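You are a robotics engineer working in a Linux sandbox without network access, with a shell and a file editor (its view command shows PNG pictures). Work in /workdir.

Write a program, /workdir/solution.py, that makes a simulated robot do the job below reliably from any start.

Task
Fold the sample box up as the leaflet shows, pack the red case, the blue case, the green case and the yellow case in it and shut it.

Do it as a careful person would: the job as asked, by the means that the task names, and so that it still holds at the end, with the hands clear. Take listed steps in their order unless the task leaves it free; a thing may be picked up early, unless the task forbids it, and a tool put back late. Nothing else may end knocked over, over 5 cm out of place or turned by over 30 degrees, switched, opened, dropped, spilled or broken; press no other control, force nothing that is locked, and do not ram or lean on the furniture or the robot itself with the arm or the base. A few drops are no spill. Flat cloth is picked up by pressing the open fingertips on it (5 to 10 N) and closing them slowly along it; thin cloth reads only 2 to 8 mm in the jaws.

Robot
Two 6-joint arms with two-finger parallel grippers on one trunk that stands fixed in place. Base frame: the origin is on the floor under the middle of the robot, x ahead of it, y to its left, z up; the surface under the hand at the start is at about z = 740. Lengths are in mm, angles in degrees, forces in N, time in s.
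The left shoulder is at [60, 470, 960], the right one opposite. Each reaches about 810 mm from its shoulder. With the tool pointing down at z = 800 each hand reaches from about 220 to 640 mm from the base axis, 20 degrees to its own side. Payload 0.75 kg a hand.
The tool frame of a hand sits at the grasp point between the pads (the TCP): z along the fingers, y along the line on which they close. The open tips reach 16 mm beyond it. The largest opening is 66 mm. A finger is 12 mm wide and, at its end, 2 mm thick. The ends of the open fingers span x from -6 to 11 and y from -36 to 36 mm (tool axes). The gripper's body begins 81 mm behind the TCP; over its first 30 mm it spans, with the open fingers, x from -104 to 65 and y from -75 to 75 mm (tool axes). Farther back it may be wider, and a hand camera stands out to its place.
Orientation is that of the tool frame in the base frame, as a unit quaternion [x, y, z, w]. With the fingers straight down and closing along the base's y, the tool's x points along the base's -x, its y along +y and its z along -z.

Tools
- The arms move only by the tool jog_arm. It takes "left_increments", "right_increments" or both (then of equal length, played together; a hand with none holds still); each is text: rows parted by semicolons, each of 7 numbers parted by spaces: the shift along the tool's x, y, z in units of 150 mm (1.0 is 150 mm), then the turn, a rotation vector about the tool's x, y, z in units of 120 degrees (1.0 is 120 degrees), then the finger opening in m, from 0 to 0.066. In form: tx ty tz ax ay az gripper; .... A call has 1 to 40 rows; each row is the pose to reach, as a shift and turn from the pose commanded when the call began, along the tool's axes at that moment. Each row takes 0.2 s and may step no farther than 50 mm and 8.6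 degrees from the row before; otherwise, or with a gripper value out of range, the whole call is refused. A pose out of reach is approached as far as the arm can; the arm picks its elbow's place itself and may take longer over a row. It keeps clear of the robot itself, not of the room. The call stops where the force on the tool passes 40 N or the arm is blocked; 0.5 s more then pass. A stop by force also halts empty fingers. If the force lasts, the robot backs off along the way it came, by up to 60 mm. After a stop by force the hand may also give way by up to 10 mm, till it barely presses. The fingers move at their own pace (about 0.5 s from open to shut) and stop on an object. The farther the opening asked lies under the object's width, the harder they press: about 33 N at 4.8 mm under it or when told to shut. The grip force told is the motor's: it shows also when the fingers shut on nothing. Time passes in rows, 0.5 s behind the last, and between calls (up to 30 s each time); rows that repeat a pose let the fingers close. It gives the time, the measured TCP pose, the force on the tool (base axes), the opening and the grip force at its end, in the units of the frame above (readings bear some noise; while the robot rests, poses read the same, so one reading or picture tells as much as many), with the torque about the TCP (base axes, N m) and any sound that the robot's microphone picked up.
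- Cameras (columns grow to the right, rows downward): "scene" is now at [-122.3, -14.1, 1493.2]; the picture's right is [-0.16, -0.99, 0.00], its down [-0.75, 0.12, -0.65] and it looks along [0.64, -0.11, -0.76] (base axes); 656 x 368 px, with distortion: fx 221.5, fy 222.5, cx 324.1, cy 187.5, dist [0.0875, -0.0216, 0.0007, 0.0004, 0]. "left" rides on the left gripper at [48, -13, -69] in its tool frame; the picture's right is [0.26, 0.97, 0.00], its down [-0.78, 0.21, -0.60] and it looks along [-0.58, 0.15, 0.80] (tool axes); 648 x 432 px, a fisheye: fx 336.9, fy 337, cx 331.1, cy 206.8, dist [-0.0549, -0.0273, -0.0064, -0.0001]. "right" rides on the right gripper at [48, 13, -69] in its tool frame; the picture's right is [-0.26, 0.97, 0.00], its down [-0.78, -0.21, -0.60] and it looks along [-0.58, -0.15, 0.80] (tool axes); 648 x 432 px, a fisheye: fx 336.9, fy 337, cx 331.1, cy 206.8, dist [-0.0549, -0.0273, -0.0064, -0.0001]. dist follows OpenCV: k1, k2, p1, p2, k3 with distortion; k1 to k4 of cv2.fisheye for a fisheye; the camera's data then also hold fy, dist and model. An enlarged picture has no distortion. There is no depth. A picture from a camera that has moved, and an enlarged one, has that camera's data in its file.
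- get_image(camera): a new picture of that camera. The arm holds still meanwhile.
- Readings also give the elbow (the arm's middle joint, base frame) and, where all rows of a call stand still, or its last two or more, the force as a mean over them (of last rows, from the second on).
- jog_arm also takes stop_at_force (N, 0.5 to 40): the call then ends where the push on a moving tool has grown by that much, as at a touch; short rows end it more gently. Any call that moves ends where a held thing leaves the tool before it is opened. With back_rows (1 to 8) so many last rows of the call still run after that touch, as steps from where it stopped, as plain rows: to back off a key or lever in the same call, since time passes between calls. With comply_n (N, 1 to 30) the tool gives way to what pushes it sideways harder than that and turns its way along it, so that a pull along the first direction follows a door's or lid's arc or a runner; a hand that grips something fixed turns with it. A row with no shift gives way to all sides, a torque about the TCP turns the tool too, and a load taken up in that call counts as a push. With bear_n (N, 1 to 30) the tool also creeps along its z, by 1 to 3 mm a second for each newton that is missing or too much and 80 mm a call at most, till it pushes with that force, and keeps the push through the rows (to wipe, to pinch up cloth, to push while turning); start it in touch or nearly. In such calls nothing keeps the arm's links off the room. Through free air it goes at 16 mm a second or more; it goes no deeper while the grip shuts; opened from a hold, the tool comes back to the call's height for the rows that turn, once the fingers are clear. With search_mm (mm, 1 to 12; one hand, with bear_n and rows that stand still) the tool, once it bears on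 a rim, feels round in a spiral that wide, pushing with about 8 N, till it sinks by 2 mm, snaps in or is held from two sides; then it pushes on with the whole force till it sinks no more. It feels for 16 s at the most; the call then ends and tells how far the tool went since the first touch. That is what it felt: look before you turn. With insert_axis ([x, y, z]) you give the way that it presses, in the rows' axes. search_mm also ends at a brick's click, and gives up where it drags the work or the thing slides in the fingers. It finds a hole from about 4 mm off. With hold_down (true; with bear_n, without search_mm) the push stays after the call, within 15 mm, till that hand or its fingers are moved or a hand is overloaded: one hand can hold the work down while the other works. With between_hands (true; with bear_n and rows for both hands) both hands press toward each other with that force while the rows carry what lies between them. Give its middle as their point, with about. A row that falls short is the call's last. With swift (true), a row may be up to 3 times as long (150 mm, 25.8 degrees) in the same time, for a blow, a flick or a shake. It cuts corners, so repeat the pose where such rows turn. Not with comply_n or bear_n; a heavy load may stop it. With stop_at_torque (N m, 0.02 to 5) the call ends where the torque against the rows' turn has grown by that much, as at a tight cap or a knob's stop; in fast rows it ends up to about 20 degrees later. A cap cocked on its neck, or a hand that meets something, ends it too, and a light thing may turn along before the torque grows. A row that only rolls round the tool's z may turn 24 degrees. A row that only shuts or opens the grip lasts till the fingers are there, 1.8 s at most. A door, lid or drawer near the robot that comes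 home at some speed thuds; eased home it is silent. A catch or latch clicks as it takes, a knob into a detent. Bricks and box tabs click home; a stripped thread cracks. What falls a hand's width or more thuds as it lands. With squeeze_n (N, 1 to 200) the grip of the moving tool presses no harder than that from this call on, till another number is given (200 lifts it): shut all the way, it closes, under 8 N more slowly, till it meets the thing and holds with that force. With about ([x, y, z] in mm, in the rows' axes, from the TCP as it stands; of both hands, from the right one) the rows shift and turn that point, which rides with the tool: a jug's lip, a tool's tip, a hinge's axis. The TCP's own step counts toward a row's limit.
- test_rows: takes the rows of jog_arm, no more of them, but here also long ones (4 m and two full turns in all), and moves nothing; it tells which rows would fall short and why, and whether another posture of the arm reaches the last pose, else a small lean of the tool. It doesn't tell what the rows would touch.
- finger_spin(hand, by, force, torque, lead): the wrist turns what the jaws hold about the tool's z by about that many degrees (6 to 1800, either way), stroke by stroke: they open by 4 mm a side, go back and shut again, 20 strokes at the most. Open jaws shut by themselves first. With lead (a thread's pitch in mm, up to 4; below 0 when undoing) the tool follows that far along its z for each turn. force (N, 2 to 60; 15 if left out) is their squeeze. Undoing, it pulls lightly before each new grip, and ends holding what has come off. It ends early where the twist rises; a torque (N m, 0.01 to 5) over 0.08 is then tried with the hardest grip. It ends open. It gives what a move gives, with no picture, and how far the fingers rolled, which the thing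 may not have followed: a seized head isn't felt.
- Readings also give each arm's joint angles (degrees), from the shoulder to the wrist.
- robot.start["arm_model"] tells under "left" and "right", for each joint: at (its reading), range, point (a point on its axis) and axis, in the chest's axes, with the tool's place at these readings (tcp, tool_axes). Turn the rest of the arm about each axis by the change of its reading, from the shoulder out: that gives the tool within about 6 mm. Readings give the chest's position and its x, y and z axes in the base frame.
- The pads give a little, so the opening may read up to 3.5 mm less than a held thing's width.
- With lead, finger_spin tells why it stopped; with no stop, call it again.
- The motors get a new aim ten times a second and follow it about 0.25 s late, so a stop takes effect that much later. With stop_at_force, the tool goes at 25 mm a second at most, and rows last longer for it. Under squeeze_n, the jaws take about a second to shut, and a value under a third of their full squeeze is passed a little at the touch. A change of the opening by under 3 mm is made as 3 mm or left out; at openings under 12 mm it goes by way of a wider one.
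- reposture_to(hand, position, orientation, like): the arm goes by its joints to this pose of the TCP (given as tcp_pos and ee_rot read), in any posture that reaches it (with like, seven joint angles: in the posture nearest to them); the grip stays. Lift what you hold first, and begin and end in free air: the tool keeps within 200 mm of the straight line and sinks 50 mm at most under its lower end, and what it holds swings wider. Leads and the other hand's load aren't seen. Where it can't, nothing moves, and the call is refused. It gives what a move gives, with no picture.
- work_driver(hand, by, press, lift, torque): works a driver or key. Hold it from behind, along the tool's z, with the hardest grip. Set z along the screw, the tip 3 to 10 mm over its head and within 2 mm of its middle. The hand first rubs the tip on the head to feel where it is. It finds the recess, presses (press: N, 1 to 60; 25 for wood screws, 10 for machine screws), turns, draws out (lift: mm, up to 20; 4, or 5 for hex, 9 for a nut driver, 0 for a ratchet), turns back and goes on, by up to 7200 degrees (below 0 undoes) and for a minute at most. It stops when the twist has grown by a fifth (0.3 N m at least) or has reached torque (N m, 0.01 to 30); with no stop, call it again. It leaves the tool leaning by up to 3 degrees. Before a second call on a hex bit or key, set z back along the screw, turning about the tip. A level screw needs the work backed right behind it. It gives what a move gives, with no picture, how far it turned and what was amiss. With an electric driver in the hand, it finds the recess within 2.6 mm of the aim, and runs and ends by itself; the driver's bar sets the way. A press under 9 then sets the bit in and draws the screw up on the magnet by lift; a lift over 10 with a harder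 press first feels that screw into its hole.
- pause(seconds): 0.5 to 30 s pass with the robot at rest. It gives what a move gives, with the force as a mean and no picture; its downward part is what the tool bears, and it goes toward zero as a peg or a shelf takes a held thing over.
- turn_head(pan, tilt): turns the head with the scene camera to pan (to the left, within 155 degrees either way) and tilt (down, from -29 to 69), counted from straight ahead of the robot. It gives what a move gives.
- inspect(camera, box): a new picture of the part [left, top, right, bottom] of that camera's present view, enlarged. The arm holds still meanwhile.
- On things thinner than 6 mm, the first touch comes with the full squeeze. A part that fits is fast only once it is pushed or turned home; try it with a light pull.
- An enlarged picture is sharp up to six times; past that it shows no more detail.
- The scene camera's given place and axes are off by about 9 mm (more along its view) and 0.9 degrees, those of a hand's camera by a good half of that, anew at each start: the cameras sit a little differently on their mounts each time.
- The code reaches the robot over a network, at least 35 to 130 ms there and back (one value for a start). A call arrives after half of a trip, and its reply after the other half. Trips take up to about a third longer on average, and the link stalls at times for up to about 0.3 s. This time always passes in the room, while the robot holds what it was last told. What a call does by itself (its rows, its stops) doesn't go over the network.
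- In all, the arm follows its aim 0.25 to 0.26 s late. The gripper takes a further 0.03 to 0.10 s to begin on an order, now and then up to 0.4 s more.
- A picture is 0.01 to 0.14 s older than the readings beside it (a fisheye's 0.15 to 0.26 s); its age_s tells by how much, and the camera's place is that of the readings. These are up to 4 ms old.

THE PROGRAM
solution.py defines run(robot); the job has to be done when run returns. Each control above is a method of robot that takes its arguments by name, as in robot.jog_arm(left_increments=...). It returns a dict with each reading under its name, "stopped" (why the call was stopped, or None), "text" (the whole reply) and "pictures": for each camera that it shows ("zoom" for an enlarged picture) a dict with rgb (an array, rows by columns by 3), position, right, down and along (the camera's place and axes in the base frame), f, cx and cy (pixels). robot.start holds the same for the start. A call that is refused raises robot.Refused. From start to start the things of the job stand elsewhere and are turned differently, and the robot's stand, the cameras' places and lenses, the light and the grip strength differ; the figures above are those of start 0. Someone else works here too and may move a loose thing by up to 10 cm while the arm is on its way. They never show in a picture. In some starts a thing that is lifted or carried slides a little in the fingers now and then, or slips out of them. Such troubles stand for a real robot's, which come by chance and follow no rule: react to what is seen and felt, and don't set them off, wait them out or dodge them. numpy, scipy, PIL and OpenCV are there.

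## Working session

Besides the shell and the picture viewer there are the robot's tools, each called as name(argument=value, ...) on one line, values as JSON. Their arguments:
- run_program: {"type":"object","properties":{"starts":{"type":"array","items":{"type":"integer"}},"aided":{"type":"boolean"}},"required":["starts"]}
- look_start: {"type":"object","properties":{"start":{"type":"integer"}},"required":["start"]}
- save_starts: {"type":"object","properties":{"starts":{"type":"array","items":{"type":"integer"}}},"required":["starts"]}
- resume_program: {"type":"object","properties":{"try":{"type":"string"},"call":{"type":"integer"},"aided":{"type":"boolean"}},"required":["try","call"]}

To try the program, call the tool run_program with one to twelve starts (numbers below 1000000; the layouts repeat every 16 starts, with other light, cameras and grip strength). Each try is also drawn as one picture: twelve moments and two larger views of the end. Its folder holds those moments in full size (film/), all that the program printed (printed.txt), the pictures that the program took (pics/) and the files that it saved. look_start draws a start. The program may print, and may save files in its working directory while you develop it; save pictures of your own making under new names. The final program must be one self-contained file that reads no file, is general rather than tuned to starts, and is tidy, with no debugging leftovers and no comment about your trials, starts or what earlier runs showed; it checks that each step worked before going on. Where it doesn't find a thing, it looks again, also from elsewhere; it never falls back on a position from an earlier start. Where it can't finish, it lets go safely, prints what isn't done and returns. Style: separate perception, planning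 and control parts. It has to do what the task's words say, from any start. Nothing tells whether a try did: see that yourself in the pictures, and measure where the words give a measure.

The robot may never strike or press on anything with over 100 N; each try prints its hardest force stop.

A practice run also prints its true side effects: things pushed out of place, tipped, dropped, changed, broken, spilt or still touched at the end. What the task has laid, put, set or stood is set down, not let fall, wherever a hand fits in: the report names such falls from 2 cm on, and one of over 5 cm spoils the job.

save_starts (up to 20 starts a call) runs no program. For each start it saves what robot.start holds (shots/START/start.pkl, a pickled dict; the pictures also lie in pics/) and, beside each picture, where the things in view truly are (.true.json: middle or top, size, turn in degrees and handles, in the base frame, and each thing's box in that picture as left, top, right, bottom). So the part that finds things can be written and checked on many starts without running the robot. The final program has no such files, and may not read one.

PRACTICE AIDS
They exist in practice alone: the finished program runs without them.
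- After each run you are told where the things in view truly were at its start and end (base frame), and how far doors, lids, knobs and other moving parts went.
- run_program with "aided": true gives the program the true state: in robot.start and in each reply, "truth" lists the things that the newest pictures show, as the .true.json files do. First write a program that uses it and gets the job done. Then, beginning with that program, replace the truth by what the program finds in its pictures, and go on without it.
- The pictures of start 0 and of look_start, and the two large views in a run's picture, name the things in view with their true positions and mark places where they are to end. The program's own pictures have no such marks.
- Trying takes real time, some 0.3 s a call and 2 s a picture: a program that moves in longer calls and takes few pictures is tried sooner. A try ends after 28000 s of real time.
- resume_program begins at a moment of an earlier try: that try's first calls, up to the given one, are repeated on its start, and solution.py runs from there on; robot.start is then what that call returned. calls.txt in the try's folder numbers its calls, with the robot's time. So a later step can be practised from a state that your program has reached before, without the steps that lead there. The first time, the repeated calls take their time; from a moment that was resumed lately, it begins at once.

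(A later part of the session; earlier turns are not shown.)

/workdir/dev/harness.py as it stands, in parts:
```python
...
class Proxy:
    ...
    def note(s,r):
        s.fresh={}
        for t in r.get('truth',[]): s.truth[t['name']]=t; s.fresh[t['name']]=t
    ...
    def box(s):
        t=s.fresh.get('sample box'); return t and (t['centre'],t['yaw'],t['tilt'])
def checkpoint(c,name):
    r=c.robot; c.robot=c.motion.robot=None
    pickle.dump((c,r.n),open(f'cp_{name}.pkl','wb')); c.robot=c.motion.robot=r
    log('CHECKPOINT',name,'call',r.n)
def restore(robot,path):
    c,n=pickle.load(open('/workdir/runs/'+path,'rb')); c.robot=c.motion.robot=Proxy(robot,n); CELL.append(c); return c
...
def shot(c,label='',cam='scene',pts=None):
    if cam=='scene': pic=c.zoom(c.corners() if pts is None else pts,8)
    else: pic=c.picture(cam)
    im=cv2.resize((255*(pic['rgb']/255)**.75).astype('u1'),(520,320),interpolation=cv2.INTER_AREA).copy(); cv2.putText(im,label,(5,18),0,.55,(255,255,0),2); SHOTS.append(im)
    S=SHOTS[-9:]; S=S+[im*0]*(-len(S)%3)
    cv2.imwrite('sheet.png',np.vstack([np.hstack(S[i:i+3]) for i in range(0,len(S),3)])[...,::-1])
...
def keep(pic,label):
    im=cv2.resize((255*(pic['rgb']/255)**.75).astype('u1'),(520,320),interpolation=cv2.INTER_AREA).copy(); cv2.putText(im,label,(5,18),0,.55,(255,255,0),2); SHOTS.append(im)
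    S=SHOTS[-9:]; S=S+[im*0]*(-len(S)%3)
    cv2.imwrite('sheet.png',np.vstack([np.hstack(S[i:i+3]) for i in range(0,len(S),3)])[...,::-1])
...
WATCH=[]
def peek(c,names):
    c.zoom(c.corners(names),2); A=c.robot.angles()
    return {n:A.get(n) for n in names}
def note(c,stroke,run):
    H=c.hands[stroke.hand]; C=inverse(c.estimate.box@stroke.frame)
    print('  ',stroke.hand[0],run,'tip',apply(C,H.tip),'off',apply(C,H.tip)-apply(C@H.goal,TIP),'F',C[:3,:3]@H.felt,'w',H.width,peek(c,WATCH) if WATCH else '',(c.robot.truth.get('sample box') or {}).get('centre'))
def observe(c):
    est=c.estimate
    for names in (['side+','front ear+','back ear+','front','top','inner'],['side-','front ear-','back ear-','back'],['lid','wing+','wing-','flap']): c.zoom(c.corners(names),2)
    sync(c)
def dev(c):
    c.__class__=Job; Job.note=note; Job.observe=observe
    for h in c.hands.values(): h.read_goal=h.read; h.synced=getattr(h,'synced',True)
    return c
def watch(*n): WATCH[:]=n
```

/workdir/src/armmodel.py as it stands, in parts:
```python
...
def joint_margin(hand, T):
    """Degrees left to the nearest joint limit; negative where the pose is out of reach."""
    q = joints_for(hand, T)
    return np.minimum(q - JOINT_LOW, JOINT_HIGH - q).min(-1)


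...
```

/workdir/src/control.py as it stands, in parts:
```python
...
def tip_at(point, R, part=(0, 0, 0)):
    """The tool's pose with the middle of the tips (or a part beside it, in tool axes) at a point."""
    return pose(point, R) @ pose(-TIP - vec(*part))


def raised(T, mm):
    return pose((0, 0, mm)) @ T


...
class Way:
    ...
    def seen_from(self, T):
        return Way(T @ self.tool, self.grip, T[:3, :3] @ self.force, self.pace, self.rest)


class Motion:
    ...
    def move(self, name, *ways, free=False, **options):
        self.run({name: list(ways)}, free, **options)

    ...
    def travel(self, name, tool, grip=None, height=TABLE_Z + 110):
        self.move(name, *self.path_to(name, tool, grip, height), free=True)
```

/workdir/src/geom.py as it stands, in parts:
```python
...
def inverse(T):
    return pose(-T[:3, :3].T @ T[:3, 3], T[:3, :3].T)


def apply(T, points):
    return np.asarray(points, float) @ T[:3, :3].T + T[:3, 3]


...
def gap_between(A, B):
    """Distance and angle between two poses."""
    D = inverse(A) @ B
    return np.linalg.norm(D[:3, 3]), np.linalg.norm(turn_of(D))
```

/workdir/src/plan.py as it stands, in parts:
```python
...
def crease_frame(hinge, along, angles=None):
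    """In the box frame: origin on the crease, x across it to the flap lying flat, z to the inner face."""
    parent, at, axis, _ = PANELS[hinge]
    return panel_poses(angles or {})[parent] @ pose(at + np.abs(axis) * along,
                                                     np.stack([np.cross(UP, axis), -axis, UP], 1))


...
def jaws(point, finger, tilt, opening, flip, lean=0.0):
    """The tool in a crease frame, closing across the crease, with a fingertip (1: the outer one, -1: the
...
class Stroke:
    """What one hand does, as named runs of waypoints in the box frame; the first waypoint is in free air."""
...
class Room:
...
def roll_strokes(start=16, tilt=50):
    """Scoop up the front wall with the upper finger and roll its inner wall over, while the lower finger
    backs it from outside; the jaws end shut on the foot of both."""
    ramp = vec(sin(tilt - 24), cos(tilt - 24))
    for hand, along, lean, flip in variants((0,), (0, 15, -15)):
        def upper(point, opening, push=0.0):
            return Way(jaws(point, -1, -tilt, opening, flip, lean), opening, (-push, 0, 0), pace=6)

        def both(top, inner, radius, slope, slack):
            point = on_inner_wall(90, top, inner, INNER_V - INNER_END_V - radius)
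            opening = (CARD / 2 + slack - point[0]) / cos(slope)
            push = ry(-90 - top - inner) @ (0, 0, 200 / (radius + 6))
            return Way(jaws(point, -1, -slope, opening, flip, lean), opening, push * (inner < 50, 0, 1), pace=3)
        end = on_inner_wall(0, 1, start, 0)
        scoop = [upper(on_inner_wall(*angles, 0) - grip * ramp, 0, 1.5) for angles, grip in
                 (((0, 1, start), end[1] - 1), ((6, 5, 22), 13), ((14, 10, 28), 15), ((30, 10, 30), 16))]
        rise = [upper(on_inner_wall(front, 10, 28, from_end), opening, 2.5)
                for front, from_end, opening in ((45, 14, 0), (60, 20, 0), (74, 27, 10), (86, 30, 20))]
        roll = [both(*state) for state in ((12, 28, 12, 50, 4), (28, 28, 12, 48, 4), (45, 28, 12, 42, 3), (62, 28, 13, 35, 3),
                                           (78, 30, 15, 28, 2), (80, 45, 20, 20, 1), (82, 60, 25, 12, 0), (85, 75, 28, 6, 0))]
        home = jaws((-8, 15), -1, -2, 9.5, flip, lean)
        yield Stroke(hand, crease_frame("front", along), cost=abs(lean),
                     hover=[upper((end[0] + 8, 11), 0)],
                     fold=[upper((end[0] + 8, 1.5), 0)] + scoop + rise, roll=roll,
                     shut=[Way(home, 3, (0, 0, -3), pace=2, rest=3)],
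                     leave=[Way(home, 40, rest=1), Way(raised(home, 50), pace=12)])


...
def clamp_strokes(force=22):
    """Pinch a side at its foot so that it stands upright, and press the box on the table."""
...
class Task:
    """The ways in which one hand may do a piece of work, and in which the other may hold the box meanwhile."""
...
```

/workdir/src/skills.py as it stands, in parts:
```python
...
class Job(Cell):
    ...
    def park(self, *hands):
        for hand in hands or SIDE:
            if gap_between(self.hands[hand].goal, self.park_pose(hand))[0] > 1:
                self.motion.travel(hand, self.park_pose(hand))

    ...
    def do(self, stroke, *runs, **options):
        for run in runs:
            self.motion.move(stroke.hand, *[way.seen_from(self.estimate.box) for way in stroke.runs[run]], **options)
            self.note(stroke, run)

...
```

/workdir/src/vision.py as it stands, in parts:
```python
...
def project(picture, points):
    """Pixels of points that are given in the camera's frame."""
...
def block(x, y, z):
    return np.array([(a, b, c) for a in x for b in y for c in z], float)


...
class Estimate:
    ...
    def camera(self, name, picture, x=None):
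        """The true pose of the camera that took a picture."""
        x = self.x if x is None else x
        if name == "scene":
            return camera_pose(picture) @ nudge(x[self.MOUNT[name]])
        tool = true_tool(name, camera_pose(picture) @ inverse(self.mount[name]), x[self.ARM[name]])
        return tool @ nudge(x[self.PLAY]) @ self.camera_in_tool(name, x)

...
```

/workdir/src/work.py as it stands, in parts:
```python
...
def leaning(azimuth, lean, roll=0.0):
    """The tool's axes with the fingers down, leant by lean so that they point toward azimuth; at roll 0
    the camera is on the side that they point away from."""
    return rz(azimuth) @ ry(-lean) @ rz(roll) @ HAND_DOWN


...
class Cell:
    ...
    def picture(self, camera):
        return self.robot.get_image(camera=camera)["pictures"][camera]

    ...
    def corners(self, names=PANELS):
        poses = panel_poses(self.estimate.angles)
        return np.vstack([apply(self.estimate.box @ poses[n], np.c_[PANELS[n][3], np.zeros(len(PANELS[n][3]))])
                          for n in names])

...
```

```bash
cd /workdir; cat > solution.py <<'E'
import sys; sys.path.insert(0,'/workdir/dev')
from harness import *
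@guarded
def run(robot):
    c=dev(restore(robot,'035_start10/cp_aim.pkl')); m=c.motion
    roll=Task(roll_strokes(),clamp_strokes())
    w=min((s for s in roll.workers if s.hand=='right'),key=lambda s:gap_between(c.estimate.box@s.first.tool,c.hands['right'].goal)[1])
    h=min((s for s in roll.holders if s.hand=='left'),key=lambda s:sum(gap_between(c.estimate.box@s.runs['press'][0].tool,c.hands['left'].goal)))
    c.do(w,'fold',squeeze_n=200)
    watch('front','top','inner','front ear+','front ear-')
    m.move(w.hand,*[x.seen_from(c.estimate.box) for x in w.runs['roll'][:6]]); note(c,w,'r5')
    checkpoint(c,'r5')
    m.move(w.hand,*[x.seen_from(c.estimate.box) for x in w.runs['roll'][6:]]); note(c,w,'r7')
    home=w.runs['shut'][0].seen_from(c.estimate.box)
    for dz in (0,3,6,9,12,15):
        m.move(w.hand,Way(raised(home.tool,dz),3,pace=2,rest=2)); note(c,w,'up%d'%dz); print('      grasp',m.reply['right_grasp_force'],m.reply['text'].split('\n')[-1])
        if dz in (0,9): shot(c,'up%d'%dz,pts=c.corners(['front','inner'])); shot(c,'hand','right')
E
```

```text
(no output)
```

resume_program(try="035_start10", call=347, aided=true)

```text
start 10: the program ran to its end; ended at 539 s after 23 calls; force stops 0; side effects: flat box is still touched; flat box front is still touched; flat box inner is still touched; flat box left side is still touched; picture: runs/040_start10/film.png
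truly, at the start (base frame, mm): sample box middle [357.0, -25.0, 741.0], turned -8.0 degrees; red case middle [339.0, -344.0, 749.0], turned -161.0 degrees; sample box inside top [357.0, -24.0, 743.0], turned -8.0 degrees; blue case middle [377.0, -268.0, 749.0], turned 156.0 degrees; green case middle [276.0, 315.0, 749.0], turned 180.0 degrees; yellow case middle [474.0, 343.0, 749.0], turned -114.0 degrees; sample box inner wall middle [337.0, -174.0, 741.0], turned to 0.0 degrees (shut 90.0, open 0.0); sample box wall top middle [340.0, -149.0, 741.0], turned to -0.0 degrees (shut 90.0, open 0.0); sample box front wall middle [343.0, -124.0, 741.0], turned to -0.0 degrees (shut 90.0, open 0.0); sample box right front ear middle [456.0, -141.0, 741.0], turned to -0.0 degrees (shut 90.0, open 0.0); sample box lid middle [383.0, 166.0, 741.0], turned to 0.0 degrees (shut 90.0, open 0.0); sample box left front ear middle [230.0, -111.0, 741.0], turned to -0.0 degrees (shut 90.0, open 0.0); sample box right side middle [470.0, -41.0, 741.0], turned to 0.0 degrees (shut 90.0, open 0.0); sample box lid flap middle [395.0, 255.0, 741.0], turned to 0.0 degrees (shut 90.0, open 0.0); sample box left lid wing middle [280.0, 183.0, 741.0], turned to 0.0 degrees (shut 90.0, open 0.0); sample box back wall middle [370.0, 73.0, 741.0], turned to -0.0 degrees (shut 90.0, open 0.0)
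truly, at the end (base frame, mm): sample box middle [368.0, 1.0, 745.0], turned -16.0 degrees; red case middle [339.0, -344.0, 749.0], turned -161.0 degrees; sample box inside top [369.0, 2.0, 746.0], turned -16.0 degrees; blue case middle [377.0, -268.0, 749.0], turned 156.0 degrees; green case middle [276.0, 315.0, 749.0], turned 180.0 degrees; yellow case middle [474.0, 343.0, 749.0], turned -114.0 degrees; sample box wall top middle [347.0, -69.0, 791.0], turned to 68.8 degrees (shut 90.0, open 0.0); sample box inner wall middle [348.0, -67.0, 770.0], turned to 111.2 degrees (shut 90.0, open 0.0); sample box front wall middle [347.0, -73.0, 768.0], turned to 90.0 degrees (shut 90.0, open 0.0); sample box left back ear middle [326.0, 94.0, 764.0], turned to 80.2 degrees (shut 90.0, open 0.0); sample box left side middle [280.0, 26.0, 764.0], turned to 92.0 degrees (shut 90.0, open 0.0); sample box left front ear middle [288.0, -53.0, 764.0], turned to 89.6 degrees (shut 90.0, open 0.0); sample box back wall middle [395.0, 96.0, 745.0], turned to 0.9 degrees (shut 90.0, open 0.0); sample box right side middle [456.0, -24.0, 771.0], turned to 88.2 degrees (shut 90.0, open 0.0); sample box left lid wing middle [322.0, 218.0, 743.0], turned to 0.1 degrees (shut 90.0, open 0.0); sample box right back ear middle [453.0, 58.0, 770.0], turned to 79.9 degrees (shut 90.0, open 0.0)
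truly, parts that move: sample box inner wall turns from 90 (shut) to 0 (open) degrees: 0 at the start, 0 to 111.2 on the way, 111.2 at the end; sample box wall top turns from 90 (shut) to 0 (open) degrees: -0 at the start, -0 to 75.6 on the way, 68.8 at the end; sample box front wall turns from 90 (shut) to 0 (open) degrees: -0 at the start, -0 to 90 on the way, 90 at the end; sample box right front ear turns from 90 (shut) to 0 (open) degrees: -0 at the start, -0 to 92.4 on the way, 89.6 at the end; sample box lid turns from 90 (shut) to 0 (open) degrees: 0 at the start, -0.2 to 0 on the way, -0.2 at the end; sample box left front ear turns from 90 (shut) to 0 (open) degrees: -0 at the start, -0 to 89.6 on the way, 89.6 at the end; sample box right side turns from 90 (shut) to 0 (open) degrees: 0 at the start, 0 to 88.3 on the way, 88.2 at the end; sample box lid flap turns from 90 (shut) to 0 (open) degrees: 0 at the start, 0 to 0 on the way, 0 at the end
```

```bash
cd /workdir; cat $(ls -d runs/*/ | tail -1)out.txt
```

```text
   r fold tip [ 1.5  1.1 57.7] off [-1.8  1.1  2.8] F [ 3.9 -0.6  3.1] w 19.6  [371.0, 3.0, 741.0]
   r r5 tip [-9.1  2.2 33.6] off [1.6 2.2 2.5] F [ 0.  -2.   8.6] w 28.0 {'front': 89.2, 'top': 73.3, 'inner': 51.6, 'front ear+': 92.4, 'front ear-': 89.6} [371.0, 3.0, 741.0]
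CHECKPOINT r5 call 350
   ( stopped in row 9 (right hand): the held thing left the tool; the commanded pose is now the measured one )
     cmd left None 528.0 [ 1.1 -0.2 17.5] [  6.4 -10.1 -11.3   1.7   1.5  -0.2]
     cmd right None 528.9 [-1.5 -3.6  6.5] [-3.  -5.   1.2  0.5 -0.1  0.3]
   r r7 tip [-9.4  3.1 22.4] off [-1.4  3.1  3.5] F [ 3.9 -0.5  6.5] w 18.2 {'front': 88.3, 'top': 75.6, 'inner': 83.7, 'front ear+': 89.6, 'front ear-': 89.6} [371.0, 3.0, 741.0]
   r up0 tip [-7.6  3.1 20.9] off [-4.3  3.1  6.1] F [3.2 0.4 6.3] w 12.6 {'front': 88.9, 'top': 75.1, 'inner': 95.0, 'front ear+': 89.6, 'front ear-': 89.6} [371.0, 3.0, 741.0]
      grasp 29.5 head pan, tilt: [0.0, 55.0]
   r up3 tip [-5.2  1.7 21.4] off [-2.   1.7  3.5] F [-5.9  1.6  0.3] w 9.2 {'front': 89.8, 'top': 69.5, 'inner': 108.9, 'front ear+': 89.9, 'front ear-': 89.6} [370.0, 3.0, 741.0]
      grasp 17.7 head pan, tilt: [0.0, 55.0]
   r up6 tip [-4.1  0.5 21.4] off [-0.8  0.5  0.5] F [-3.5  1.4 -2.8] w 8.6 {'front': 90.0, 'top': 69.7, 'inner': 110.4, 'front ear+': 89.6, 'front ear-': 89.6} [369.0, 2.0, 742.0]
      grasp 15.9 head pan, tilt: [0.0, 55.0]
   r up9 tip [-3.5 -0.8 22.6] off [-0.2 -0.8 -1.2] F [-1.   0.3 -4.4] w 8.6 {'front': 90.0, 'top': 69.5, 'inner': 110.5, 'front ear+': 89.6, 'front ear-': 89.6} [369.0, 1.0, 743.0]
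      grasp 16.4 head pan, tilt: [0.0, 55.0]
   r up12 tip [-3.  -1.5 22.7] off [ 0.2 -1.5 -4.2] F [-6.8  0.5 -4.2] w 8.6 {'front': 90.0, 'top': 69.1, 'inner': 110.9, 'front ear+': 89.6, 'front ear-': 89.6} [368.0, 1.0, 743.0]
      grasp 15.4 head pan, tilt: [0.0, 55.0]
   r up15 tip [-2.7 -2.  24.8] off [ 0.6 -2.  -5. ] F [-3.2 -1.7 -6.4] w 8.6 {'front': 90.0, 'top': 68.8, 'inner': 111.1, 'front ear+': 89.6, 'front ear-': 89.6} [368.0, 1.0, 745.0]
      grasp 15.7 head pan, tilt: [0.0, 55.0]
CHECKPOINT end call 370
```

```bash
cd /workdir; cat > solution.py <<'E'
import sys; sys.path.insert(0,'/workdir/dev')
from harness import *
@guarded
def run(robot):
    c=dev(restore(robot,'040_start10/cp_r5.pkl')); m=c.motion
    roll=Task(roll_strokes(),clamp_strokes())
    w=min((s for s in roll.workers if s.hand=='right'),key=lambda s:gap_between(c.estimate.box@s.runs['roll'][5].tool,c.hands['right'].goal)[1])
    h=min((s for s in roll.holders if s.hand=='left'),key=lambda s:sum(gap_between(c.estimate.box@s.runs['press'][0].tool,c.hands['left'].goal)))
    watch('front','top','inner')
    def say(l): note(c,w,l); print('      grasp',m.reply['right_grasp_force'],[x for x in m.reply['text'].split('\n')[20:] if 'head pan' not in x and 'chest' not in x])
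    m.move(w.hand,*[Way(c.estimate.box@x.tool,x.grip,(0,0,-2),pace=3) for x in w.runs['roll'][6:]]); say('r7')
    home=w.runs['shut'][0].seen_from(c.estimate.box)
    m.move(w.hand,Way(raised(home.tool,3),0,pace=2,rest=3),squeeze_n=20); say('shut')
    for f in (8,16,24,30):
        m.move(w.hand,Way(home.tool,0,(0,0,-f),pace=2,rest=2)); say('press%d'%f)
    shot(c,'press',pts=c.corners(['front','inner']))
    m.move(w.hand,Way(home.tool,0,pace=2),Way(home.tool,30,pace=2,rest=3)); say('open')
    c.do(w,'leave'); c.park(w.hand); c.do(h,'leave'); c.park(); c.observe(); shot(c,'end')
E
```

```text
(no output)
```

resume_program(try="040_start10", call=350, aided=true)

```text
start 10: the program ran to its end; ended at 552 s after 28 calls; force stops 0; side effects: none; picture: runs/041_start10/film.png
truly, at the start (base frame, mm): sample box middle [357.0, -25.0, 741.0], turned -8.0 degrees; red case middle [339.0, -344.0, 749.0], turned -161.0 degrees; sample box inside top [357.0, -24.0, 743.0], turned -8.0 degrees; blue case middle [377.0, -268.0, 749.0], turned 156.0 degrees; green case middle [276.0, 315.0, 749.0], turned 180.0 degrees; yellow case middle [474.0, 343.0, 749.0], turned -114.0 degrees; sample box inner wall middle [337.0, -174.0, 741.0], turned to 0.0 degrees (shut 90.0, open 0.0); sample box wall top middle [340.0, -149.0, 741.0], turned to -0.0 degrees (shut 90.0, open 0.0); sample box front wall middle [343.0, -124.0, 741.0], turned to -0.0 degrees (shut 90.0, open 0.0); sample box right front ear middle [456.0, -141.0, 741.0], turned to -0.0 degrees (shut 90.0, open 0.0); sample box lid middle [383.0, 166.0, 741.0], turned to 0.0 degrees (shut 90.0, open 0.0); sample box left front ear middle [230.0, -111.0, 741.0], turned to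 -0.0 degrees (shut 90.0, open 0.0); sample box right side middle [470.0, -41.0, 741.0], turned to 0.0 degrees (shut 90.0, open 0.0); sample box lid flap middle [395.0, 255.0, 741.0], turned to 0.0 degrees (shut 90.0, open 0.0); sample box left lid wing middle [280.0, 183.0, 741.0], turned to 0.0 degrees (shut 90.0, open 0.0); sample box back wall middle [370.0, 73.0, 741.0], turned to -0.0 degrees (shut 90.0, open 0.0)
truly, at the end (base frame, mm): sample box middle [373.0, 2.0, 741.0], turned -15.0 degrees; red case middle [339.0, -344.0, 749.0], turned -161.0 degrees; sample box inside top [373.0, 4.0, 743.0], turned -15.0 degrees; blue case middle [377.0, -268.0, 749.0], turned 156.0 degrees; green case middle [276.0, 315.0, 749.0], turned 180.0 degrees; yellow case middle [474.0, 343.0, 749.0], turned -114.0 degrees; sample box left lid wing middle [321.0, 218.0, 742.0], turned to 0.1 degrees (shut 90.0, open 0.0); sample box lid flap middle [444.0, 276.0, 742.0], turned to 0.0 degrees (shut 90.0, open 0.0); sample box lid middle [421.0, 189.0, 742.0], turned to -0.1 degrees (shut 90.0, open 0.0); sample box wall top middle [346.0, -100.0, 780.0], turned to 43.1 degrees (shut 90.0, open 0.0); sample box left back ear middle [325.0, 95.0, 767.0], turned to 80.2 degrees (shut 90.0, open 0.0); sample box inner wall middle [351.0, -81.0, 794.0], turned to 55.5 degrees (shut 90.0, open 0.0); sample box front wall middle [350.0, -86.0, 759.0], turned to 50.4 degrees (shut 90.0, open 0.0); sample box back wall middle [398.0, 98.0, 742.0], turned to 0.1 degrees (shut 90.0, open 0.0); sample box right lid wing middle [523.0, 166.0, 742.0], turned to 0.2 degrees (shut 90.0, open 0.0); sample box left front ear middle [288.0, -56.0, 768.0], turned to 80.5 degrees (shut 90.0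, open 0.0)
truly, parts that move: sample box inner wall turns from 90 (shut) to 0 (open) degrees: 0 at the start, 0 to 95.7 on the way, 55.5 at the end; sample box wall top turns from 90 (shut) to 0 (open) degrees: -0 at the start, -0 to 75.8 on the way, 43.1 at the end; sample box front wall turns from 90 (shut) to 0 (open) degrees: -0 at the start, -0 to 89.2 on the way, 50.4 at the end; sample box right front ear turns from 90 (shut) to 0 (open) degrees: -0 at the start, -0 to 92.4 on the way, 80.8 at the end; sample box lid turns from 90 (shut) to 0 (open) degrees: 0 at the start, -0.2 to 0 on the way, -0.1 at the end; sample box left front ear turns from 90 (shut) to 0 (open) degrees: -0 at the start, -0 to 89.6 on the way, 80.5 at the end; sample box right side turns from 90 (shut) to 0 (open) degrees: 0 at the start, 0 to 88.2 on the way, 80.5 at the end; sample box lid flap turns from 90 (shut) to 0 (open) degrees: 0 at the start, 0 to 0 on the way, 0 at the end
```

```bash
cd /workdir; cat $(ls -d runs/*/ | tail -1)out.txt
```

```text
   ( stopped in row 9 (right hand): the held thing left the tool; the commanded pose is now the measured one )
     cmd left None 528.0 [ 0.3  0.2 18. ] [  6.2 -10.2 -11.2   1.7   1.5  -0.3]
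     cmd right None 528.8 [-1.7 -3.6  7.2] [-3.1 -4.8  0.4  0.3  0.1  0.4]
   r r7 tip [-9.6  3.2 23.2] off [-1.5  3.2  4.4] F [ 3.9 -0.7  7.2] w 17.8 {'front': 88.3, 'top': 75.2, 'inner': 83.7} [371.0, 3.0, 741.0]
      grasp 4.4 []
   r shut tip [-7.6  3.4 21.9] off [-4.3  3.4  4.1] F [0.6 0.3 4.5] w 12.8 {'front': 88.8, 'top': 75.8, 'inner': 93.7} [371.0, 3.0, 741.0]
      grasp 18.6 []
   r press8 tip [-7.5  3.5 21.9] off [-4.2  3.5  7.1] F [-0.3  2.4 13.6] w 12.8 {'front': 88.8, 'top': 75.5, 'inner': 94.2} [371.0, 3.0, 741.0]
      grasp 18.5 []
   r press16 tip [-7.4  3.6 21.9] off [-4.1  3.6  7.1] F [ 0.2  2.1 20.7] w 12.8 {'front': 88.8, 'top': 75.2, 'inner': 94.8} [371.0, 3.0, 741.0]
      grasp 18.3 []
   r press24 tip [-7.3  3.6 21.7] off [-4.   3.6  6.9] F [-0.6  1.9 24.2] w 12.6 {'front': 88.8, 'top': 75.0, 'inner': 95.1} [371.0, 3.0, 741.0]
      grasp 17.5 []
   r press30 tip [-7.1  3.5 21.4] off [-3.9  3.5  6.6] F [-1.2  2.7 25.2] w 12.6 {'front': 88.9, 'top': 74.8, 'inner': 95.4} [371.0, 3.0, 741.0]
      grasp 17.4 []
   r open tip [-1.4 -1.7  9. ] off [ 1.9 -1.7 -5.8] F [-1.4  0.8  0.6] w 30.0 {'front': 88.8, 'top': 73.8, 'inner': 95.7} [370.0, 3.0, 741.0]
      grasp 1.2 []
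   r leave tip [-4.4 -2.  64.2] off [-1.1 -2.  -0.6] F [ 0.1  0.4 -1.5] w 40.0 {'front': 50.5, 'top': 43.1, 'inner': 55.5} [370.0, 3.0, 741.0]
   l leave tip [ 2.4 -0.  54.4] off [ 0.5 -0.   0.5] F [ 0.4 -0.6 -1.4] w 20.2 {'front': 50.4, 'top': 43.1, 'inner': 55.5} [373.0, 2.0, 741.0]
sync  132 298 [376.5   3.4 -14.3] ([373.0, 2.0, 741.0], -15.0, 0) front:50 top:43 inner:56 side+:80 fe+:81 be+:80 side-:82 fe-:80 be-:80
CHECKPOINT end call 378
```

```bash
cd /workdir; cat > solution.py <<'E'
import sys; sys.path.insert(0,'/workdir/dev')
from harness import *
@guarded
def run(robot):
    c=dev(restore(robot,'040_start10/cp_r5.pkl')); m=c.motion
    roll=Task(roll_strokes(),clamp_strokes())
    w=min((s for s in roll.workers if s.hand=='right'),key=lambda s:gap_between(c.estimate.box@s.runs['roll'][5].tool,c.hands['right'].goal)[1])
    h=min((s for s in roll.holders if s.hand=='left'),key=lambda s:sum(gap_between(c.estimate.box@s.runs['press'][0].tool,c.hands['left'].goal)))
    watch('front','top','inner')
    def say(l): note(c,w,l); print('      grasp',m.reply['right_grasp_force'],[x for x in m.reply['text'].split('\n')[20:] if 'head pan' not in x and 'chest' not in x])
    m.move(w.hand,*[Way(c.estimate.box@x.tool,x.grip,(0,0,-2),pace=3) for x in w.runs['roll'][6:]]); say('r7')
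    home=w.runs['shut'][0].seen_from(c.estimate.box)
    m.move(w.hand,Way(raised(home.tool,7),pace=2,rest=1)); say('up')
    m.move(w.hand,Way(raised(home.tool,8),0,pace=2,rest=3),squeeze_n=30); say('shut')
    checkpoint(c,'shut')
    for f in (0,8,16,24,30):
        m.move(w.hand,Way(raised(home.tool,3),0,(0,0,-f),pace=2,rest=2),squeeze_n=18); say('press%d'%f)
    shot(c,'press',pts=c.corners(['front','inner']))
    m.move(w.hand,Way(home.tool,0,pace=2),Way(home.tool,30,pace=2,rest=3)); say('open')
    c.do(w,'leave'); c.park(w.hand); c.do(h,'leave'); c.park(); c.observe(); shot(c,'end')
E
```

```text
(no output)
```

resume_program(try="040_start10", call=350, aided=true)

```text
start 10: the program ran to its end; ended at 555 s after 32 calls; force stops 0; side effects: none; picture: runs/042_start10/film.png
truly, at the start (base frame, mm): sample box middle [357.0, -25.0, 741.0], turned -8.0 degrees; red case middle [339.0, -344.0, 749.0], turned -161.0 degrees; sample box inside top [357.0, -24.0, 743.0], turned -8.0 degrees; blue case middle [377.0, -268.0, 749.0], turned 156.0 degrees; green case middle [276.0, 315.0, 749.0], turned 180.0 degrees; yellow case middle [474.0, 343.0, 749.0], turned -114.0 degrees; sample box inner wall middle [337.0, -174.0, 741.0], turned to 0.0 degrees (shut 90.0, open 0.0); sample box wall top middle [340.0, -149.0, 741.0], turned to -0.0 degrees (shut 90.0, open 0.0); sample box front wall middle [343.0, -124.0, 741.0], turned to -0.0 degrees (shut 90.0, open 0.0); sample box right front ear middle [456.0, -141.0, 741.0], turned to -0.0 degrees (shut 90.0, open 0.0); sample box lid middle [383.0, 166.0, 741.0], turned to 0.0 degrees (shut 90.0, open 0.0); sample box left front ear middle [230.0, -111.0, 741.0], turned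 to -0.0 degrees (shut 90.0, open 0.0); sample box right side middle [470.0, -41.0, 741.0], turned to 0.0 degrees (shut 90.0, open 0.0); sample box lid flap middle [395.0, 255.0, 741.0], turned to 0.0 degrees (shut 90.0, open 0.0); sample box left lid wing middle [280.0, 183.0, 741.0], turned to 0.0 degrees (shut 90.0, open 0.0); sample box back wall middle [370.0, 73.0, 741.0], turned to -0.0 degrees (shut 90.0, open 0.0)
truly, at the end (base frame, mm): sample box middle [375.0, -1.0, 741.0], turned -15.0 degrees; red case middle [339.0, -344.0, 749.0], turned -161.0 degrees; sample box inside top [375.0, 1.0, 743.0], turned -15.0 degrees; blue case middle [377.0, -268.0, 749.0], turned 156.0 degrees; green case middle [276.0, 315.0, 749.0], turned 180.0 degrees; yellow case middle [474.0, 343.0, 749.0], turned -114.0 degrees; sample box left lid wing middle [324.0, 216.0, 742.0], turned to 0.1 degrees (shut 90.0, open 0.0); sample box lid flap middle [447.0, 273.0, 742.0], turned to 0.0 degrees (shut 90.0, open 0.0); sample box lid middle [424.0, 186.0, 742.0], turned to -0.0 degrees (shut 90.0, open 0.0); sample box wall top middle [348.0, -102.0, 780.0], turned to 42.7 degrees (shut 90.0, open 0.0); sample box left back ear middle [327.0, 92.0, 767.0], turned to 80.2 degrees (shut 90.0, open 0.0); sample box inner wall middle [353.0, -82.0, 791.0], turned to 64.6 degrees (shut 90.0, open 0.0); sample box front wall middle [351.0, -88.0, 759.0], turned to 51.2 degrees (shut 90.0, open 0.0); sample box back wall middle [400.0, 95.0, 742.0], turned to 0.0 degrees (shut 90.0, open 0.0); sample box left front ear middle [290.0, -59.0, 768.0], turned to 80.5 degrees (shut 90.0, open 0.0); sample box right lid wing middle [526.0, 162.0, 742.0], turned to 0.2 degrees (shut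 90.0, open 0.0)
truly, parts that move: sample box inner wall turns from 90 (shut) to 0 (open) degrees: 0 at the start, 0 to 110.4 on the way, 64.6 at the end; sample box wall top turns from 90 (shut) to 0 (open) degrees: -0 at the start, -0 to 76.2 on the way, 42.7 at the end; sample box front wall turns from 90 (shut) to 0 (open) degrees: -0 at the start, -0 to 90 on the way, 51.2 at the end; sample box right front ear turns from 90 (shut) to 0 (open) degrees: -0 at the start, -0 to 92.4 on the way, 80.8 at the end; sample box lid turns from 90 (shut) to 0 (open) degrees: 0 at the start, -0.2 to 0 on the way, -0 at the end; sample box left front ear turns from 90 (shut) to 0 (open) degrees: -0 at the start, -0 to 89.6 on the way, 80.5 at the end; sample box right side turns from 90 (shut) to 0 (open) degrees: 0 at the start, 0 to 88.3 on the way, 80.6 at the end; sample box lid flap turns from 90 (shut) to 0 (open) degrees: 0 at the start, 0 to 0 on the way, 0 at the end
```

```bash
cd /workdir; cat $(ls -d runs/*/ | tail -1)out.txt
```

```text
   ( stopped in row 9 (right hand): the held thing left the tool; the commanded pose is now the measured one )
     cmd left None 528.0 [ 0.3  0.2 18. ] [  6.2 -10.2 -11.2   1.7   1.5  -0.3]
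     cmd right None 528.8 [-1.7 -3.6  7.2] [-3.1 -4.8  0.4  0.3  0.1  0.4]
   r r7 tip [-9.6  3.2 23.2] off [-1.5  3.2  4.4] F [ 3.9 -0.7  7.2] w 17.8 {'front': 88.3, 'top': 75.2, 'inner': 83.7} [371.0, 3.0, 741.0]
      grasp 4.4 []
   r up tip [-6.7  0.5 22.6] off [-3.5  0.5  0.8] F [-0.8  0.4  0.6] w 17.6 {'front': 88.2, 'top': 76.2, 'inner': 84.7} [369.0, 2.0, 741.0]
      grasp 2.7 []
   r shut tip [-3.9  0.3 22.9] off [-0.7  0.3  0.1] F [-6.6  1.  -1.7] w 8.4 {'front': 89.9, 'top': 69.8, 'inner': 110.2} [369.0, 2.0, 741.0]
      grasp 32.4 []
CHECKPOINT shut call 358
   r press0 tip [-4.   0.6 22.9] off [-0.7  0.6  5.1] F [ 3.2 -1.1 14.7] w 8.6 {'front': 90.0, 'top': 69.6, 'inner': 110.4} [369.0, 2.0, 741.0]
      grasp 17.7 []
   r press8 tip [-3.9  0.6 22.9] off [-0.7  0.6  5.1] F [ 2.3 -3.1 14.5] w 8.6 {'front': 90.0, 'top': 69.6, 'inner': 110.4} [369.0, 2.0, 741.0]
      grasp 17.4 []
   r press16 tip [-3.8  0.7 22.8] off [-0.6  0.7  5. ] F [ 2.3 -2.2 19. ] w 8.6 {'front': 90.0, 'top': 69.6, 'inner': 110.4} [369.0, 2.0, 741.0]
      grasp 18.1 []
   r press24 tip [-3.4  0.8 19.7] off [-0.1  0.8  1.9] F [-1.5  0.5 21.5] w 8.8 {'front': 90.0, 'top': 69.6, 'inner': 110.4} [369.0, 2.0, 741.0]
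      grasp 17.5 []
   r press30 tip [-3.5  0.7 16.3] off [-0.2  0.7 -1.5] F [-5.1  0.3 20.6] w 8.8 {'front': 90.0, 'top': 69.7, 'inner': 110.3} [369.0, 2.0, 741.0]
      grasp 17.8 []
   r open tip [-1.3 -0.  11.2] off [ 1.9 -0.  -3.6] F [-2.3  0.9  1.5] w 29.8 {'front': 88.7, 'top': 65.7, 'inner': 100.6} [369.0, 2.0, 741.0]
      grasp 0.4 []
   r leave tip [-3.8 -1.8 64.2] off [-0.5 -1.8 -0.6] F [ 0.6  0.1 -1.6] w 39.8 {'front': 51.6, 'top': 42.8, 'inner': 64.7} [369.0, 2.0, 741.0]
   l leave tip [ 2.4  0.6 54.3] off [0.5 0.6 0.4] F [ 0.   0.  -1.2] w 20.2 {'front': 51.2, 'top': 42.7, 'inner': 64.6} [375.0, -1.0, 741.0]
sync  135 296 [378.1   0.5 -14.7] ([375.0, -1.0, 741.0], -15.0, 0) front:51 top:43 inner:65 side+:81 fe+:81 be+:80 side-:82 fe-:80 be-:80
CHECKPOINT end call 382
```

```bash
cd /workdir; cat > solution.py <<'E'
import sys; sys.path.insert(0,'/workdir/dev')
from harness import *
def hz(c,hand,pts,label):
    pic=c.picture(hand); px=project(pic,apply(inverse(c.estimate.camera(hand,pic))@c.estimate.box,pts))
    lo=np.clip(px.min(0)-15,0,(648,432)); hi=np.clip(px.max(0)+15,0,(648,432))
    keep(pic,label); keep(c.robot.inspect(camera=hand,box=[int(v) for v in (*lo,*hi)])['pictures']['zoom'],label)
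@guarded
def run(robot):
    c=dev(restore(robot,'042_start10/cp_shut.pkl')); m=c.motion
    roll=Task(roll_strokes(),clamp_strokes())
    h=min((s for s in roll.holders if s.hand=='left'),key=lambda s:sum(gap_between(c.estimate.box@s.runs['press'][0].tool,c.hands['left'].goal)))
    watch('front','top','inner')
    c.do(h,'leave')
    for u in (-50,50):
        p=apply(c.estimate.box,(u,25,35)); best=max((tip_at(p,leaning(c.estimate.x[44]-90,l,r)) for l in (50,60) for r in (0,180)),key=lambda T:min(joint_margin('left',T),10)+ (T[2,0]>0)*3)
        print(joint_margin('left',best))
        if u==-50: m.travel('left',best,66)
        else: m.move('left',Way(best))
        hz(c,'left',block((u-25,u+25),(-76,-60),(0,12)),'left%d'%u); print(peek(c,WATCH))
    hz(c,'right',block((-70,-30),(-80,-60),(0,45)),'right')
E
```

```text
(no output)
```

resume_program(try="042_start10", call=358, aided=true)

```text
start 10: the program ran to its end; ended at 540 s after 12 calls; force stops 0; side effects: flat box front is still touched; flat box inner is still touched; flat box right back ear is still touched; picture: runs/043_start10/film.png
truly, at the start (base frame, mm): sample box middle [357.0, -25.0, 741.0], turned -8.0 degrees; red case middle [339.0, -344.0, 749.0], turned -161.0 degrees; sample box inside top [357.0, -24.0, 743.0], turned -8.0 degrees; blue case middle [377.0, -268.0, 749.0], turned 156.0 degrees; green case middle [276.0, 315.0, 749.0], turned 180.0 degrees; yellow case middle [474.0, 343.0, 749.0], turned -114.0 degrees; sample box inner wall middle [337.0, -174.0, 741.0], turned to 0.0 degrees (shut 90.0, open 0.0); sample box wall top middle [340.0, -149.0, 741.0], turned to -0.0 degrees (shut 90.0, open 0.0); sample box front wall middle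 [343.0, -124.0, 741.0], turned to -0.0 degrees (shut 90.0, open 0.0); sample box right front ear middle [456.0, -141.0, 741.0], turned to -0.0 degrees (shut 90.0, open 0.0); sample box lid middle [383.0, 166.0, 741.0], turned to 0.0 degrees (shut 90.0, open 0.0); sample box left front ear middle [230.0, -111.0, 741.0], turned to -0.0 degrees (shut 90.0, open 0.0); sample box right side middle [470.0, -41.0, 741.0], turned to 0.0 degrees (shut 90.0, open 0.0); sample box lid flap middle [395.0, 255.0, 741.0], turned to 0.0 degrees (shut 90.0, open 0.0); sample box left lid wing middle [280.0, 183.0, 741.0], turned to 0.0 degrees (shut 90.0, open 0.0); sample box back wall middle [370.0, 73.0, 741.0], turned to -0.0 degrees (shut 90.0, open 0.0)
truly, at the end (base frame, mm): sample box middle [384.0, -11.0, 742.0], turned -20.0 degrees; red case middle [339.0, -344.0, 749.0], turned -161.0 degrees; sample box inside top [385.0, -9.0, 743.0], turned -20.0 degrees; blue case middle [377.0, -268.0, 749.0], turned 156.0 degrees; green case middle [276.0, 315.0, 749.0], turned 180.0 degrees; yellow case middle [474.0, 343.0, 749.0], turned -114.0 degrees; sample box wall top middle [360.0, -80.0, 788.0], turned to 69.2 degrees (shut 90.0, open 0.0); sample box inner wall middle [361.0, -77.0, 767.0], turned to 110.9 degrees (shut 90.0, open 0.0); sample box front wall middle [358.0, -83.0, 764.0], turned to 90.0 degrees (shut 90.0, open 0.0); sample box right front ear middle [419.0, -101.0, 765.0], turned to 89.6 degrees (shut 90.0, open 0.0); sample box right back ear middle [485.0, 50.0, 764.0], turned to 44.3 degrees (shut 90.0, open 0.0); sample box back wall middle [418.0, 83.0, 742.0], turned to -0.0 degrees (shut 90.0, open 0.0); sample box right side middle [471.0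, -42.0, 764.0], turned to 88.2 degrees (shut 90.0, open 0.0); sample box left back ear middle [349.0, 84.0, 763.0], turned to 80.2 degrees (shut 90.0, open 0.0); sample box left side middle [299.0, 20.0, 764.0], turned to 91.9 degrees (shut 90.0, open 0.0); sample box lid middle [450.0, 171.0, 742.0], turned to 0.0 degrees (shut 90.0, open 0.0)
truly, parts that move: sample box inner wall turns from 90 (shut) to 0 (open) degrees: 0 at the start, 0 to 110.9 on the way, 110.9 at the end; sample box wall top turns from 90 (shut) to 0 (open) degrees: -0 at the start, -0 to 76.2 on the way, 69.2 at the end; sample box front wall turns from 90 (shut) to 0 (open) degrees: -0 at the start, -0 to 90 on the way, 90 at the end; sample box right front ear turns from 90 (shut) to 0 (open) degrees: -0 at the start, -0 to 92.4 on the way, 89.6 at the end; sample box lid turns from 90 (shut) to 0 (open) degrees: 0 at the start, -0.2 to 0 on the way, 0 at the end; sample box left front ear turns from 90 (shut) to 0 (open) degrees: -0 at the start, -0 to 89.6 on the way, 89.6 at the end; sample box right side turns from 90 (shut) to 0 (open) degrees: 0 at the start, 0 to 88.3 on the way, 88.2 at the end; sample box lid flap turns from 90 (shut) to 0 (open) degrees: 0 at the start, 0 to 0 on the way, 0 at the end
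```

```bash
cd /workdir; cat $(ls -d runs/*/ | tail -1)out.txt; cp $(ls -d runs/*/ | tail -1)sheet.png s.png
```

```text
   l leave tip [ 2.6  0.8 54.2] off [0.7 0.8 0.3] F [-0.4 -0.3 -0.3] w 20.2 {'front': 89.9, 'top': 70.5, 'inner': 109.6} [370.0, -1.0, 742.0]
27.35
{'front': 90.0, 'top': 69.5, 'inner': 110.5}
15.11
{'front': 90.0, 'top': 69.2, 'inner': 110.8}
CHECKPOINT end call 370
```

View /workdir/s.png

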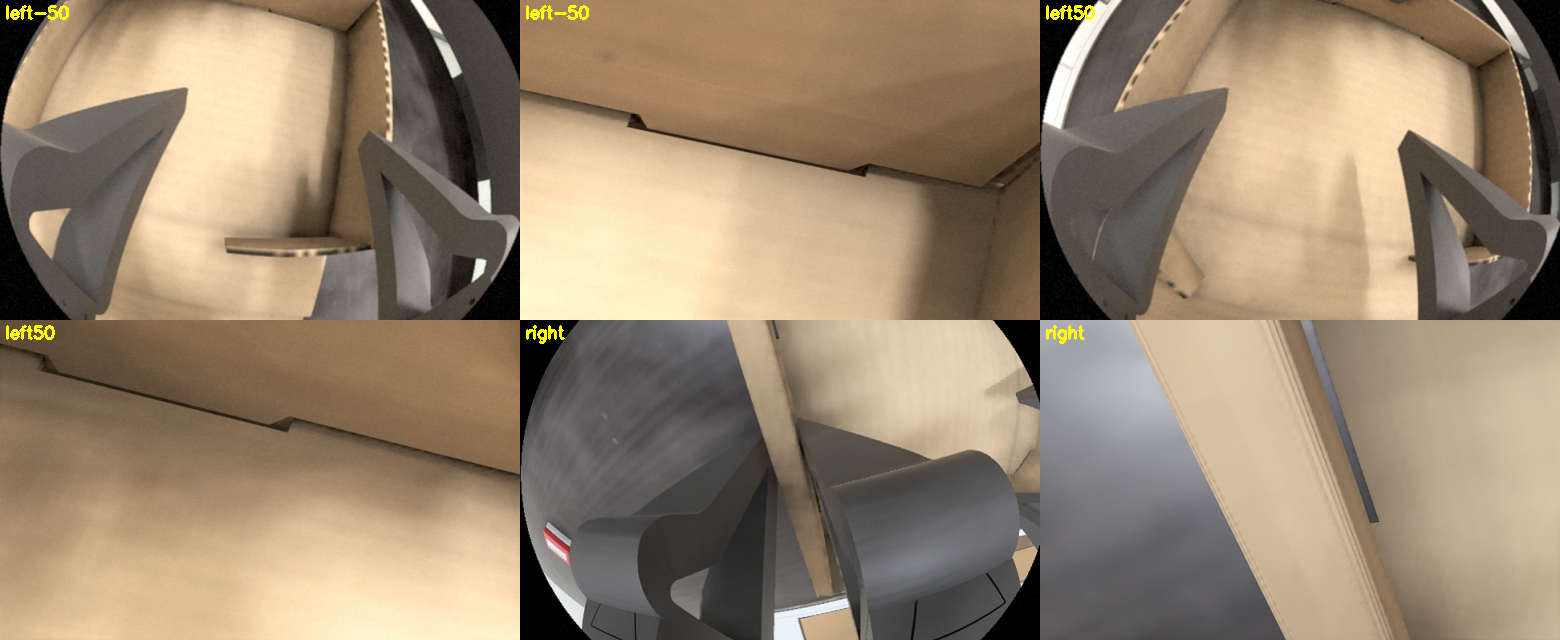

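```bash
cd /workdir; python - <<'E'
s=open('src/plan.py').read()
a=s.index('        roll = [both('); b=s.index('        yield Stroke(hand, crease_frame("front"')
s=s[:a]+'''        roll = [both(*state) for state in ((12, 28, 12, 50, 4), (28, 30, 12, 48, 4), (45, 33, 12, 42, 3), (62, 35, 12, 35, 3),
                                           (78, 35, 12, 28, 3), (92, 36, 13, 20, 3), (92, 42, 22, 14, 3), (92, 50, 31, 8, 3),
                                           (92, 58, 38, 3, 3))]
        home = jaws((-8, 10), -1, 0, 9.5, flip, lean)
'''+s[b:]
s=s.replace("shut=[Way(home, 3, (0, 0, -3), pace=2, rest=3)]","shut=[Way(home, 0, pace=2, rest=3)]")
s=s.replace("push = ry(-90 - top - inner) @ (0, 0, 200 / (radius + 6))","push = ry(-90 - top - inner) @ (-3 * (radius > 15), 0, 0) * -1 + ry(-90 - top - inner) @ (0, 0, 220 / (radius + 6))")
s=s.replace("push * (inner < 50, 0, 1)","push * (top < 70, 0, 1)")
open('src/plan.py','w').write(s)
E
cat > solution.py <<'E'
import sys; sys.path.insert(0,'/workdir/dev')
from harness import *
@guarded
def run(robot):
    c=dev(restore(robot,'035_start10/cp_aim.pkl')); m=c.motion
    roll=Task(roll_strokes(),clamp_strokes())
    watch('front','top','inner')
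    w=min((s for s in roll.workers if s.hand=='right'),key=lambda s:gap_between(c.estimate.box@s.first.tool,c.hands['right'].goal)[1])
    h=min((s for s in roll.holders if s.hand=='left'),key=lambda s:sum(gap_between(c.estimate.box@s.runs['press'][0].tool,c.hands['left'].goal)))
    def say(l): note(c,w,l); print('      grasp',m.reply['right_grasp_force'],[x for x in m.reply['text'].split('\n')[20:] if 'head pan' not in x and 'chest' not in x])
    c.do(w,'fold',squeeze_n=200)
    W=[x.seen_from(c.estimate.box) for x in w.runs['roll']]
    m.move(w.hand,*W[:6]); say('r5')
    for k in (6,7,8): m.move(w.hand,W[k]); say('r%d'%k)
    checkpoint(c,'r8')
    c.do(w,'shut'); say('shut')
    c.do(w,'leave'); c.park(w.hand); c.do(h,'leave'); c.park(); c.observe(); shot(c,'end')
E
```

```text
(no output)
```

resume_program(try="035_start10", call=347, aided=true)

```text
start 10: the program ran to its end; ended at 545 s after 24 calls; force stops 0; side effects: none; picture: runs/044_start10/film.png
truly, at the start (base frame, mm): sample box middle [357.0, -25.0, 741.0], turned -8.0 degrees; red case middle [339.0, -344.0, 749.0], turned -161.0 degrees; sample box inside top [357.0, -24.0, 743.0], turned -8.0 degrees; blue case middle [377.0, -268.0, 749.0], turned 156.0 degrees; green case middle [276.0, 315.0, 749.0], turned 180.0 degrees; yellow case middle [474.0, 343.0, 749.0], turned -114.0 degrees; sample box inner wall middle [337.0, -174.0, 741.0], turned to 0.0 degrees (shut 90.0, open 0.0); sample box wall top middle [340.0, -149.0, 741.0], turned to -0.0 degrees (shut 90.0, open 0.0); sample box front wall middle [343.0, -124.0, 741.0], turned to -0.0 degrees (shut 90.0, open 0.0); sample box right front ear middle [456.0, -141.0, 741.0], turned to -0.0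 degrees (shut 90.0, open 0.0); sample box lid middle [383.0, 166.0, 741.0], turned to 0.0 degrees (shut 90.0, open 0.0); sample box left front ear middle [230.0, -111.0, 741.0], turned to -0.0 degrees (shut 90.0, open 0.0); sample box right side middle [470.0, -41.0, 741.0], turned to 0.0 degrees (shut 90.0, open 0.0); sample box lid flap middle [395.0, 255.0, 741.0], turned to 0.0 degrees (shut 90.0, open 0.0); sample box left lid wing middle [280.0, 183.0, 741.0], turned to 0.0 degrees (shut 90.0, open 0.0); sample box back wall middle [370.0, 73.0, 741.0], turned to -0.0 degrees (shut 90.0, open 0.0)
truly, at the end (base frame, mm): sample box middle [375.0, 1.0, 741.0], turned -14.0 degrees; red case middle [339.0, -344.0, 749.0], turned -161.0 degrees; sample box inside top [375.0, 2.0, 743.0], turned -14.0 degrees; blue case middle [377.0, -268.0, 749.0], turned 156.0 degrees; green case middle [276.0, 315.0, 749.0], turned 180.0 degrees; yellow case middle [474.0, 343.0, 749.0], turned -114.0 degrees; sample box left lid wing middle [322.0, 216.0, 742.0], turned to 0.1 degrees (shut 90.0, open 0.0); sample box lid flap middle [444.0, 275.0, 742.0], turned to 0.0 degrees (shut 90.0, open 0.0); sample box lid middle [422.0, 188.0, 742.0], turned to -0.1 degrees (shut 90.0, open 0.0); sample box wall top middle [349.0, -102.0, 780.0], turned to 25.9 degrees (shut 90.0, open 0.0); sample box left back ear middle [326.0, 93.0, 767.0], turned to 80.2 degrees (shut 90.0, open 0.0); sample box inner wall middle [353.0, -85.0, 796.0], turned to 67.8 degrees (shut 90.0, open 0.0); sample box front wall middle [352.0, -87.0, 759.0], turned to 51.5 degrees (shut 90.0, open 0.0); sample box back wall middle [399.0, 97.0, 742.0], turned to 0.0 degrees (shut 90.0, open 0.0);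 sample box right lid wing middle [524.0, 165.0, 742.0], turned to 0.2 degrees (shut 90.0, open 0.0); sample box left front ear middle [291.0, -58.0, 768.0], turned to 80.6 degrees (shut 90.0, open 0.0)
truly, parts that move: sample box inner wall turns from 90 (shut) to 0 (open) degrees: 0 at the start, 0 to 122.4 on the way, 67.8 at the end; sample box wall top turns from 90 (shut) to 0 (open) degrees: -0 at the start, -0 to 57 on the way, 25.9 at the end; sample box front wall turns from 90 (shut) to 0 (open) degrees: -0 at the start, -0 to 90.7 on the way, 51.5 at the end; sample box right front ear turns from 90 (shut) to 0 (open) degrees: -0 at the start, -0 to 92.1 on the way, 80.8 at the end; sample box lid turns from 90 (shut) to 0 (open) degrees: 0 at the start, -0.2 to 0 on the way, -0.1 at the end; sample box left front ear turns from 90 (shut) to 0 (open) degrees: -0 at the start, -0 to 90.2 on the way, 80.6 at the end; sample box right side turns from 90 (shut) to 0 (open) degrees: 0 at the start, 0 to 87.5 on the way, 80.6 at the end; sample box lid flap turns from 90 (shut) to 0 (open) degrees: 0 at the start, 0 to 0 on the way, 0 at the end
```

```bash
cd /workdir; cat $(ls -d runs/*/ | tail -1)out.txt
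```

```text
   r fold tip [ 1.5  1.1 57.7] off [-1.8  1.1  2.8] F [ 3.9 -0.6  3.1] w 19.6 {'front': 85.6, 'top': 7.7, 'inner': 24.3} [371.0, 3.0, 741.0]
   r r5 tip [-10.4   2.   41.1] off [-3.7  2.   7.1] F [ 2.4 -0.5 13.4] w 23.0 {'front': 90.7, 'top': 20.8, 'inner': 91.8} [371.0, 3.0, 741.0]
      grasp 2.3 []
   r r6 tip [-14.3   1.4  33.1] off [-4.7  1.4  6. ] F [ 0.3 -0.7  8.3] w 30.0 {'front': 90.6, 'top': 20.1, 'inner': 102.1} [371.0, 3.0, 741.0]
      grasp 1.5 []
   r r7 tip [-16.5   1.4  25.9] off [-5.3  1.4  6.8] F [ 3.7  0.5 12.4] w 30.8 {'front': 90.6, 'top': 22.7, 'inner': 109.4} [371.0, 3.0, 741.0]
      grasp 3.6 []
   r r8 tip [-16.7   1.7  18.6] off [-5.4  1.7  6.7] F [ 1.4 -0.6 12.9] w 31.2 {'front': 90.5, 'top': 27.7, 'inner': 113.7} [371.0, 3.0, 741.0]
      grasp 4.2 []
CHECKPOINT r8 call 357
   r shut tip [-5.6  1.7 13.9] off [-2.3  1.7  3.9] F [2.6 0.1 5.4] w 8.0 {'front': 90.7, 'top': 56.8, 'inner': 122.3} [371.0, 3.0, 741.0]
   r shut tip [-5.6  1.7 13.9] off [-2.3  1.7  3.9] F [2.6 0.1 5.4] w 8.0 {'front': 90.7, 'top': 57.0, 'inner': 122.2} [371.0, 3.0, 741.0]
      grasp 27.7 []
   r leave tip [-3.8  0.7 59.5] off [-0.5  0.7 -0.5] F [-0.4 -1.1 -1.1] w 40.0 {'front': 52.0, 'top': 26.0, 'inner': 68.1} [371.0, 3.0, 741.0]
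   l leave tip [ 2.3  0.8 54. ] off [0.4 0.8 0.1] F [-0.9  0.1 -1. ] w 20.2 {'front': 51.5, 'top': 25.9, 'inner': 67.8} [375.0, 1.0, 741.0]
sync  164 333 [378.2   1.8 -14.2] ([375.0, 1.0, 741.0], -14.0, 0) front:52 top:26 inner:68 side+:81 fe+:81 be+:80 side-:82 fe-:81 be-:80
CHECKPOINT end call 371
```

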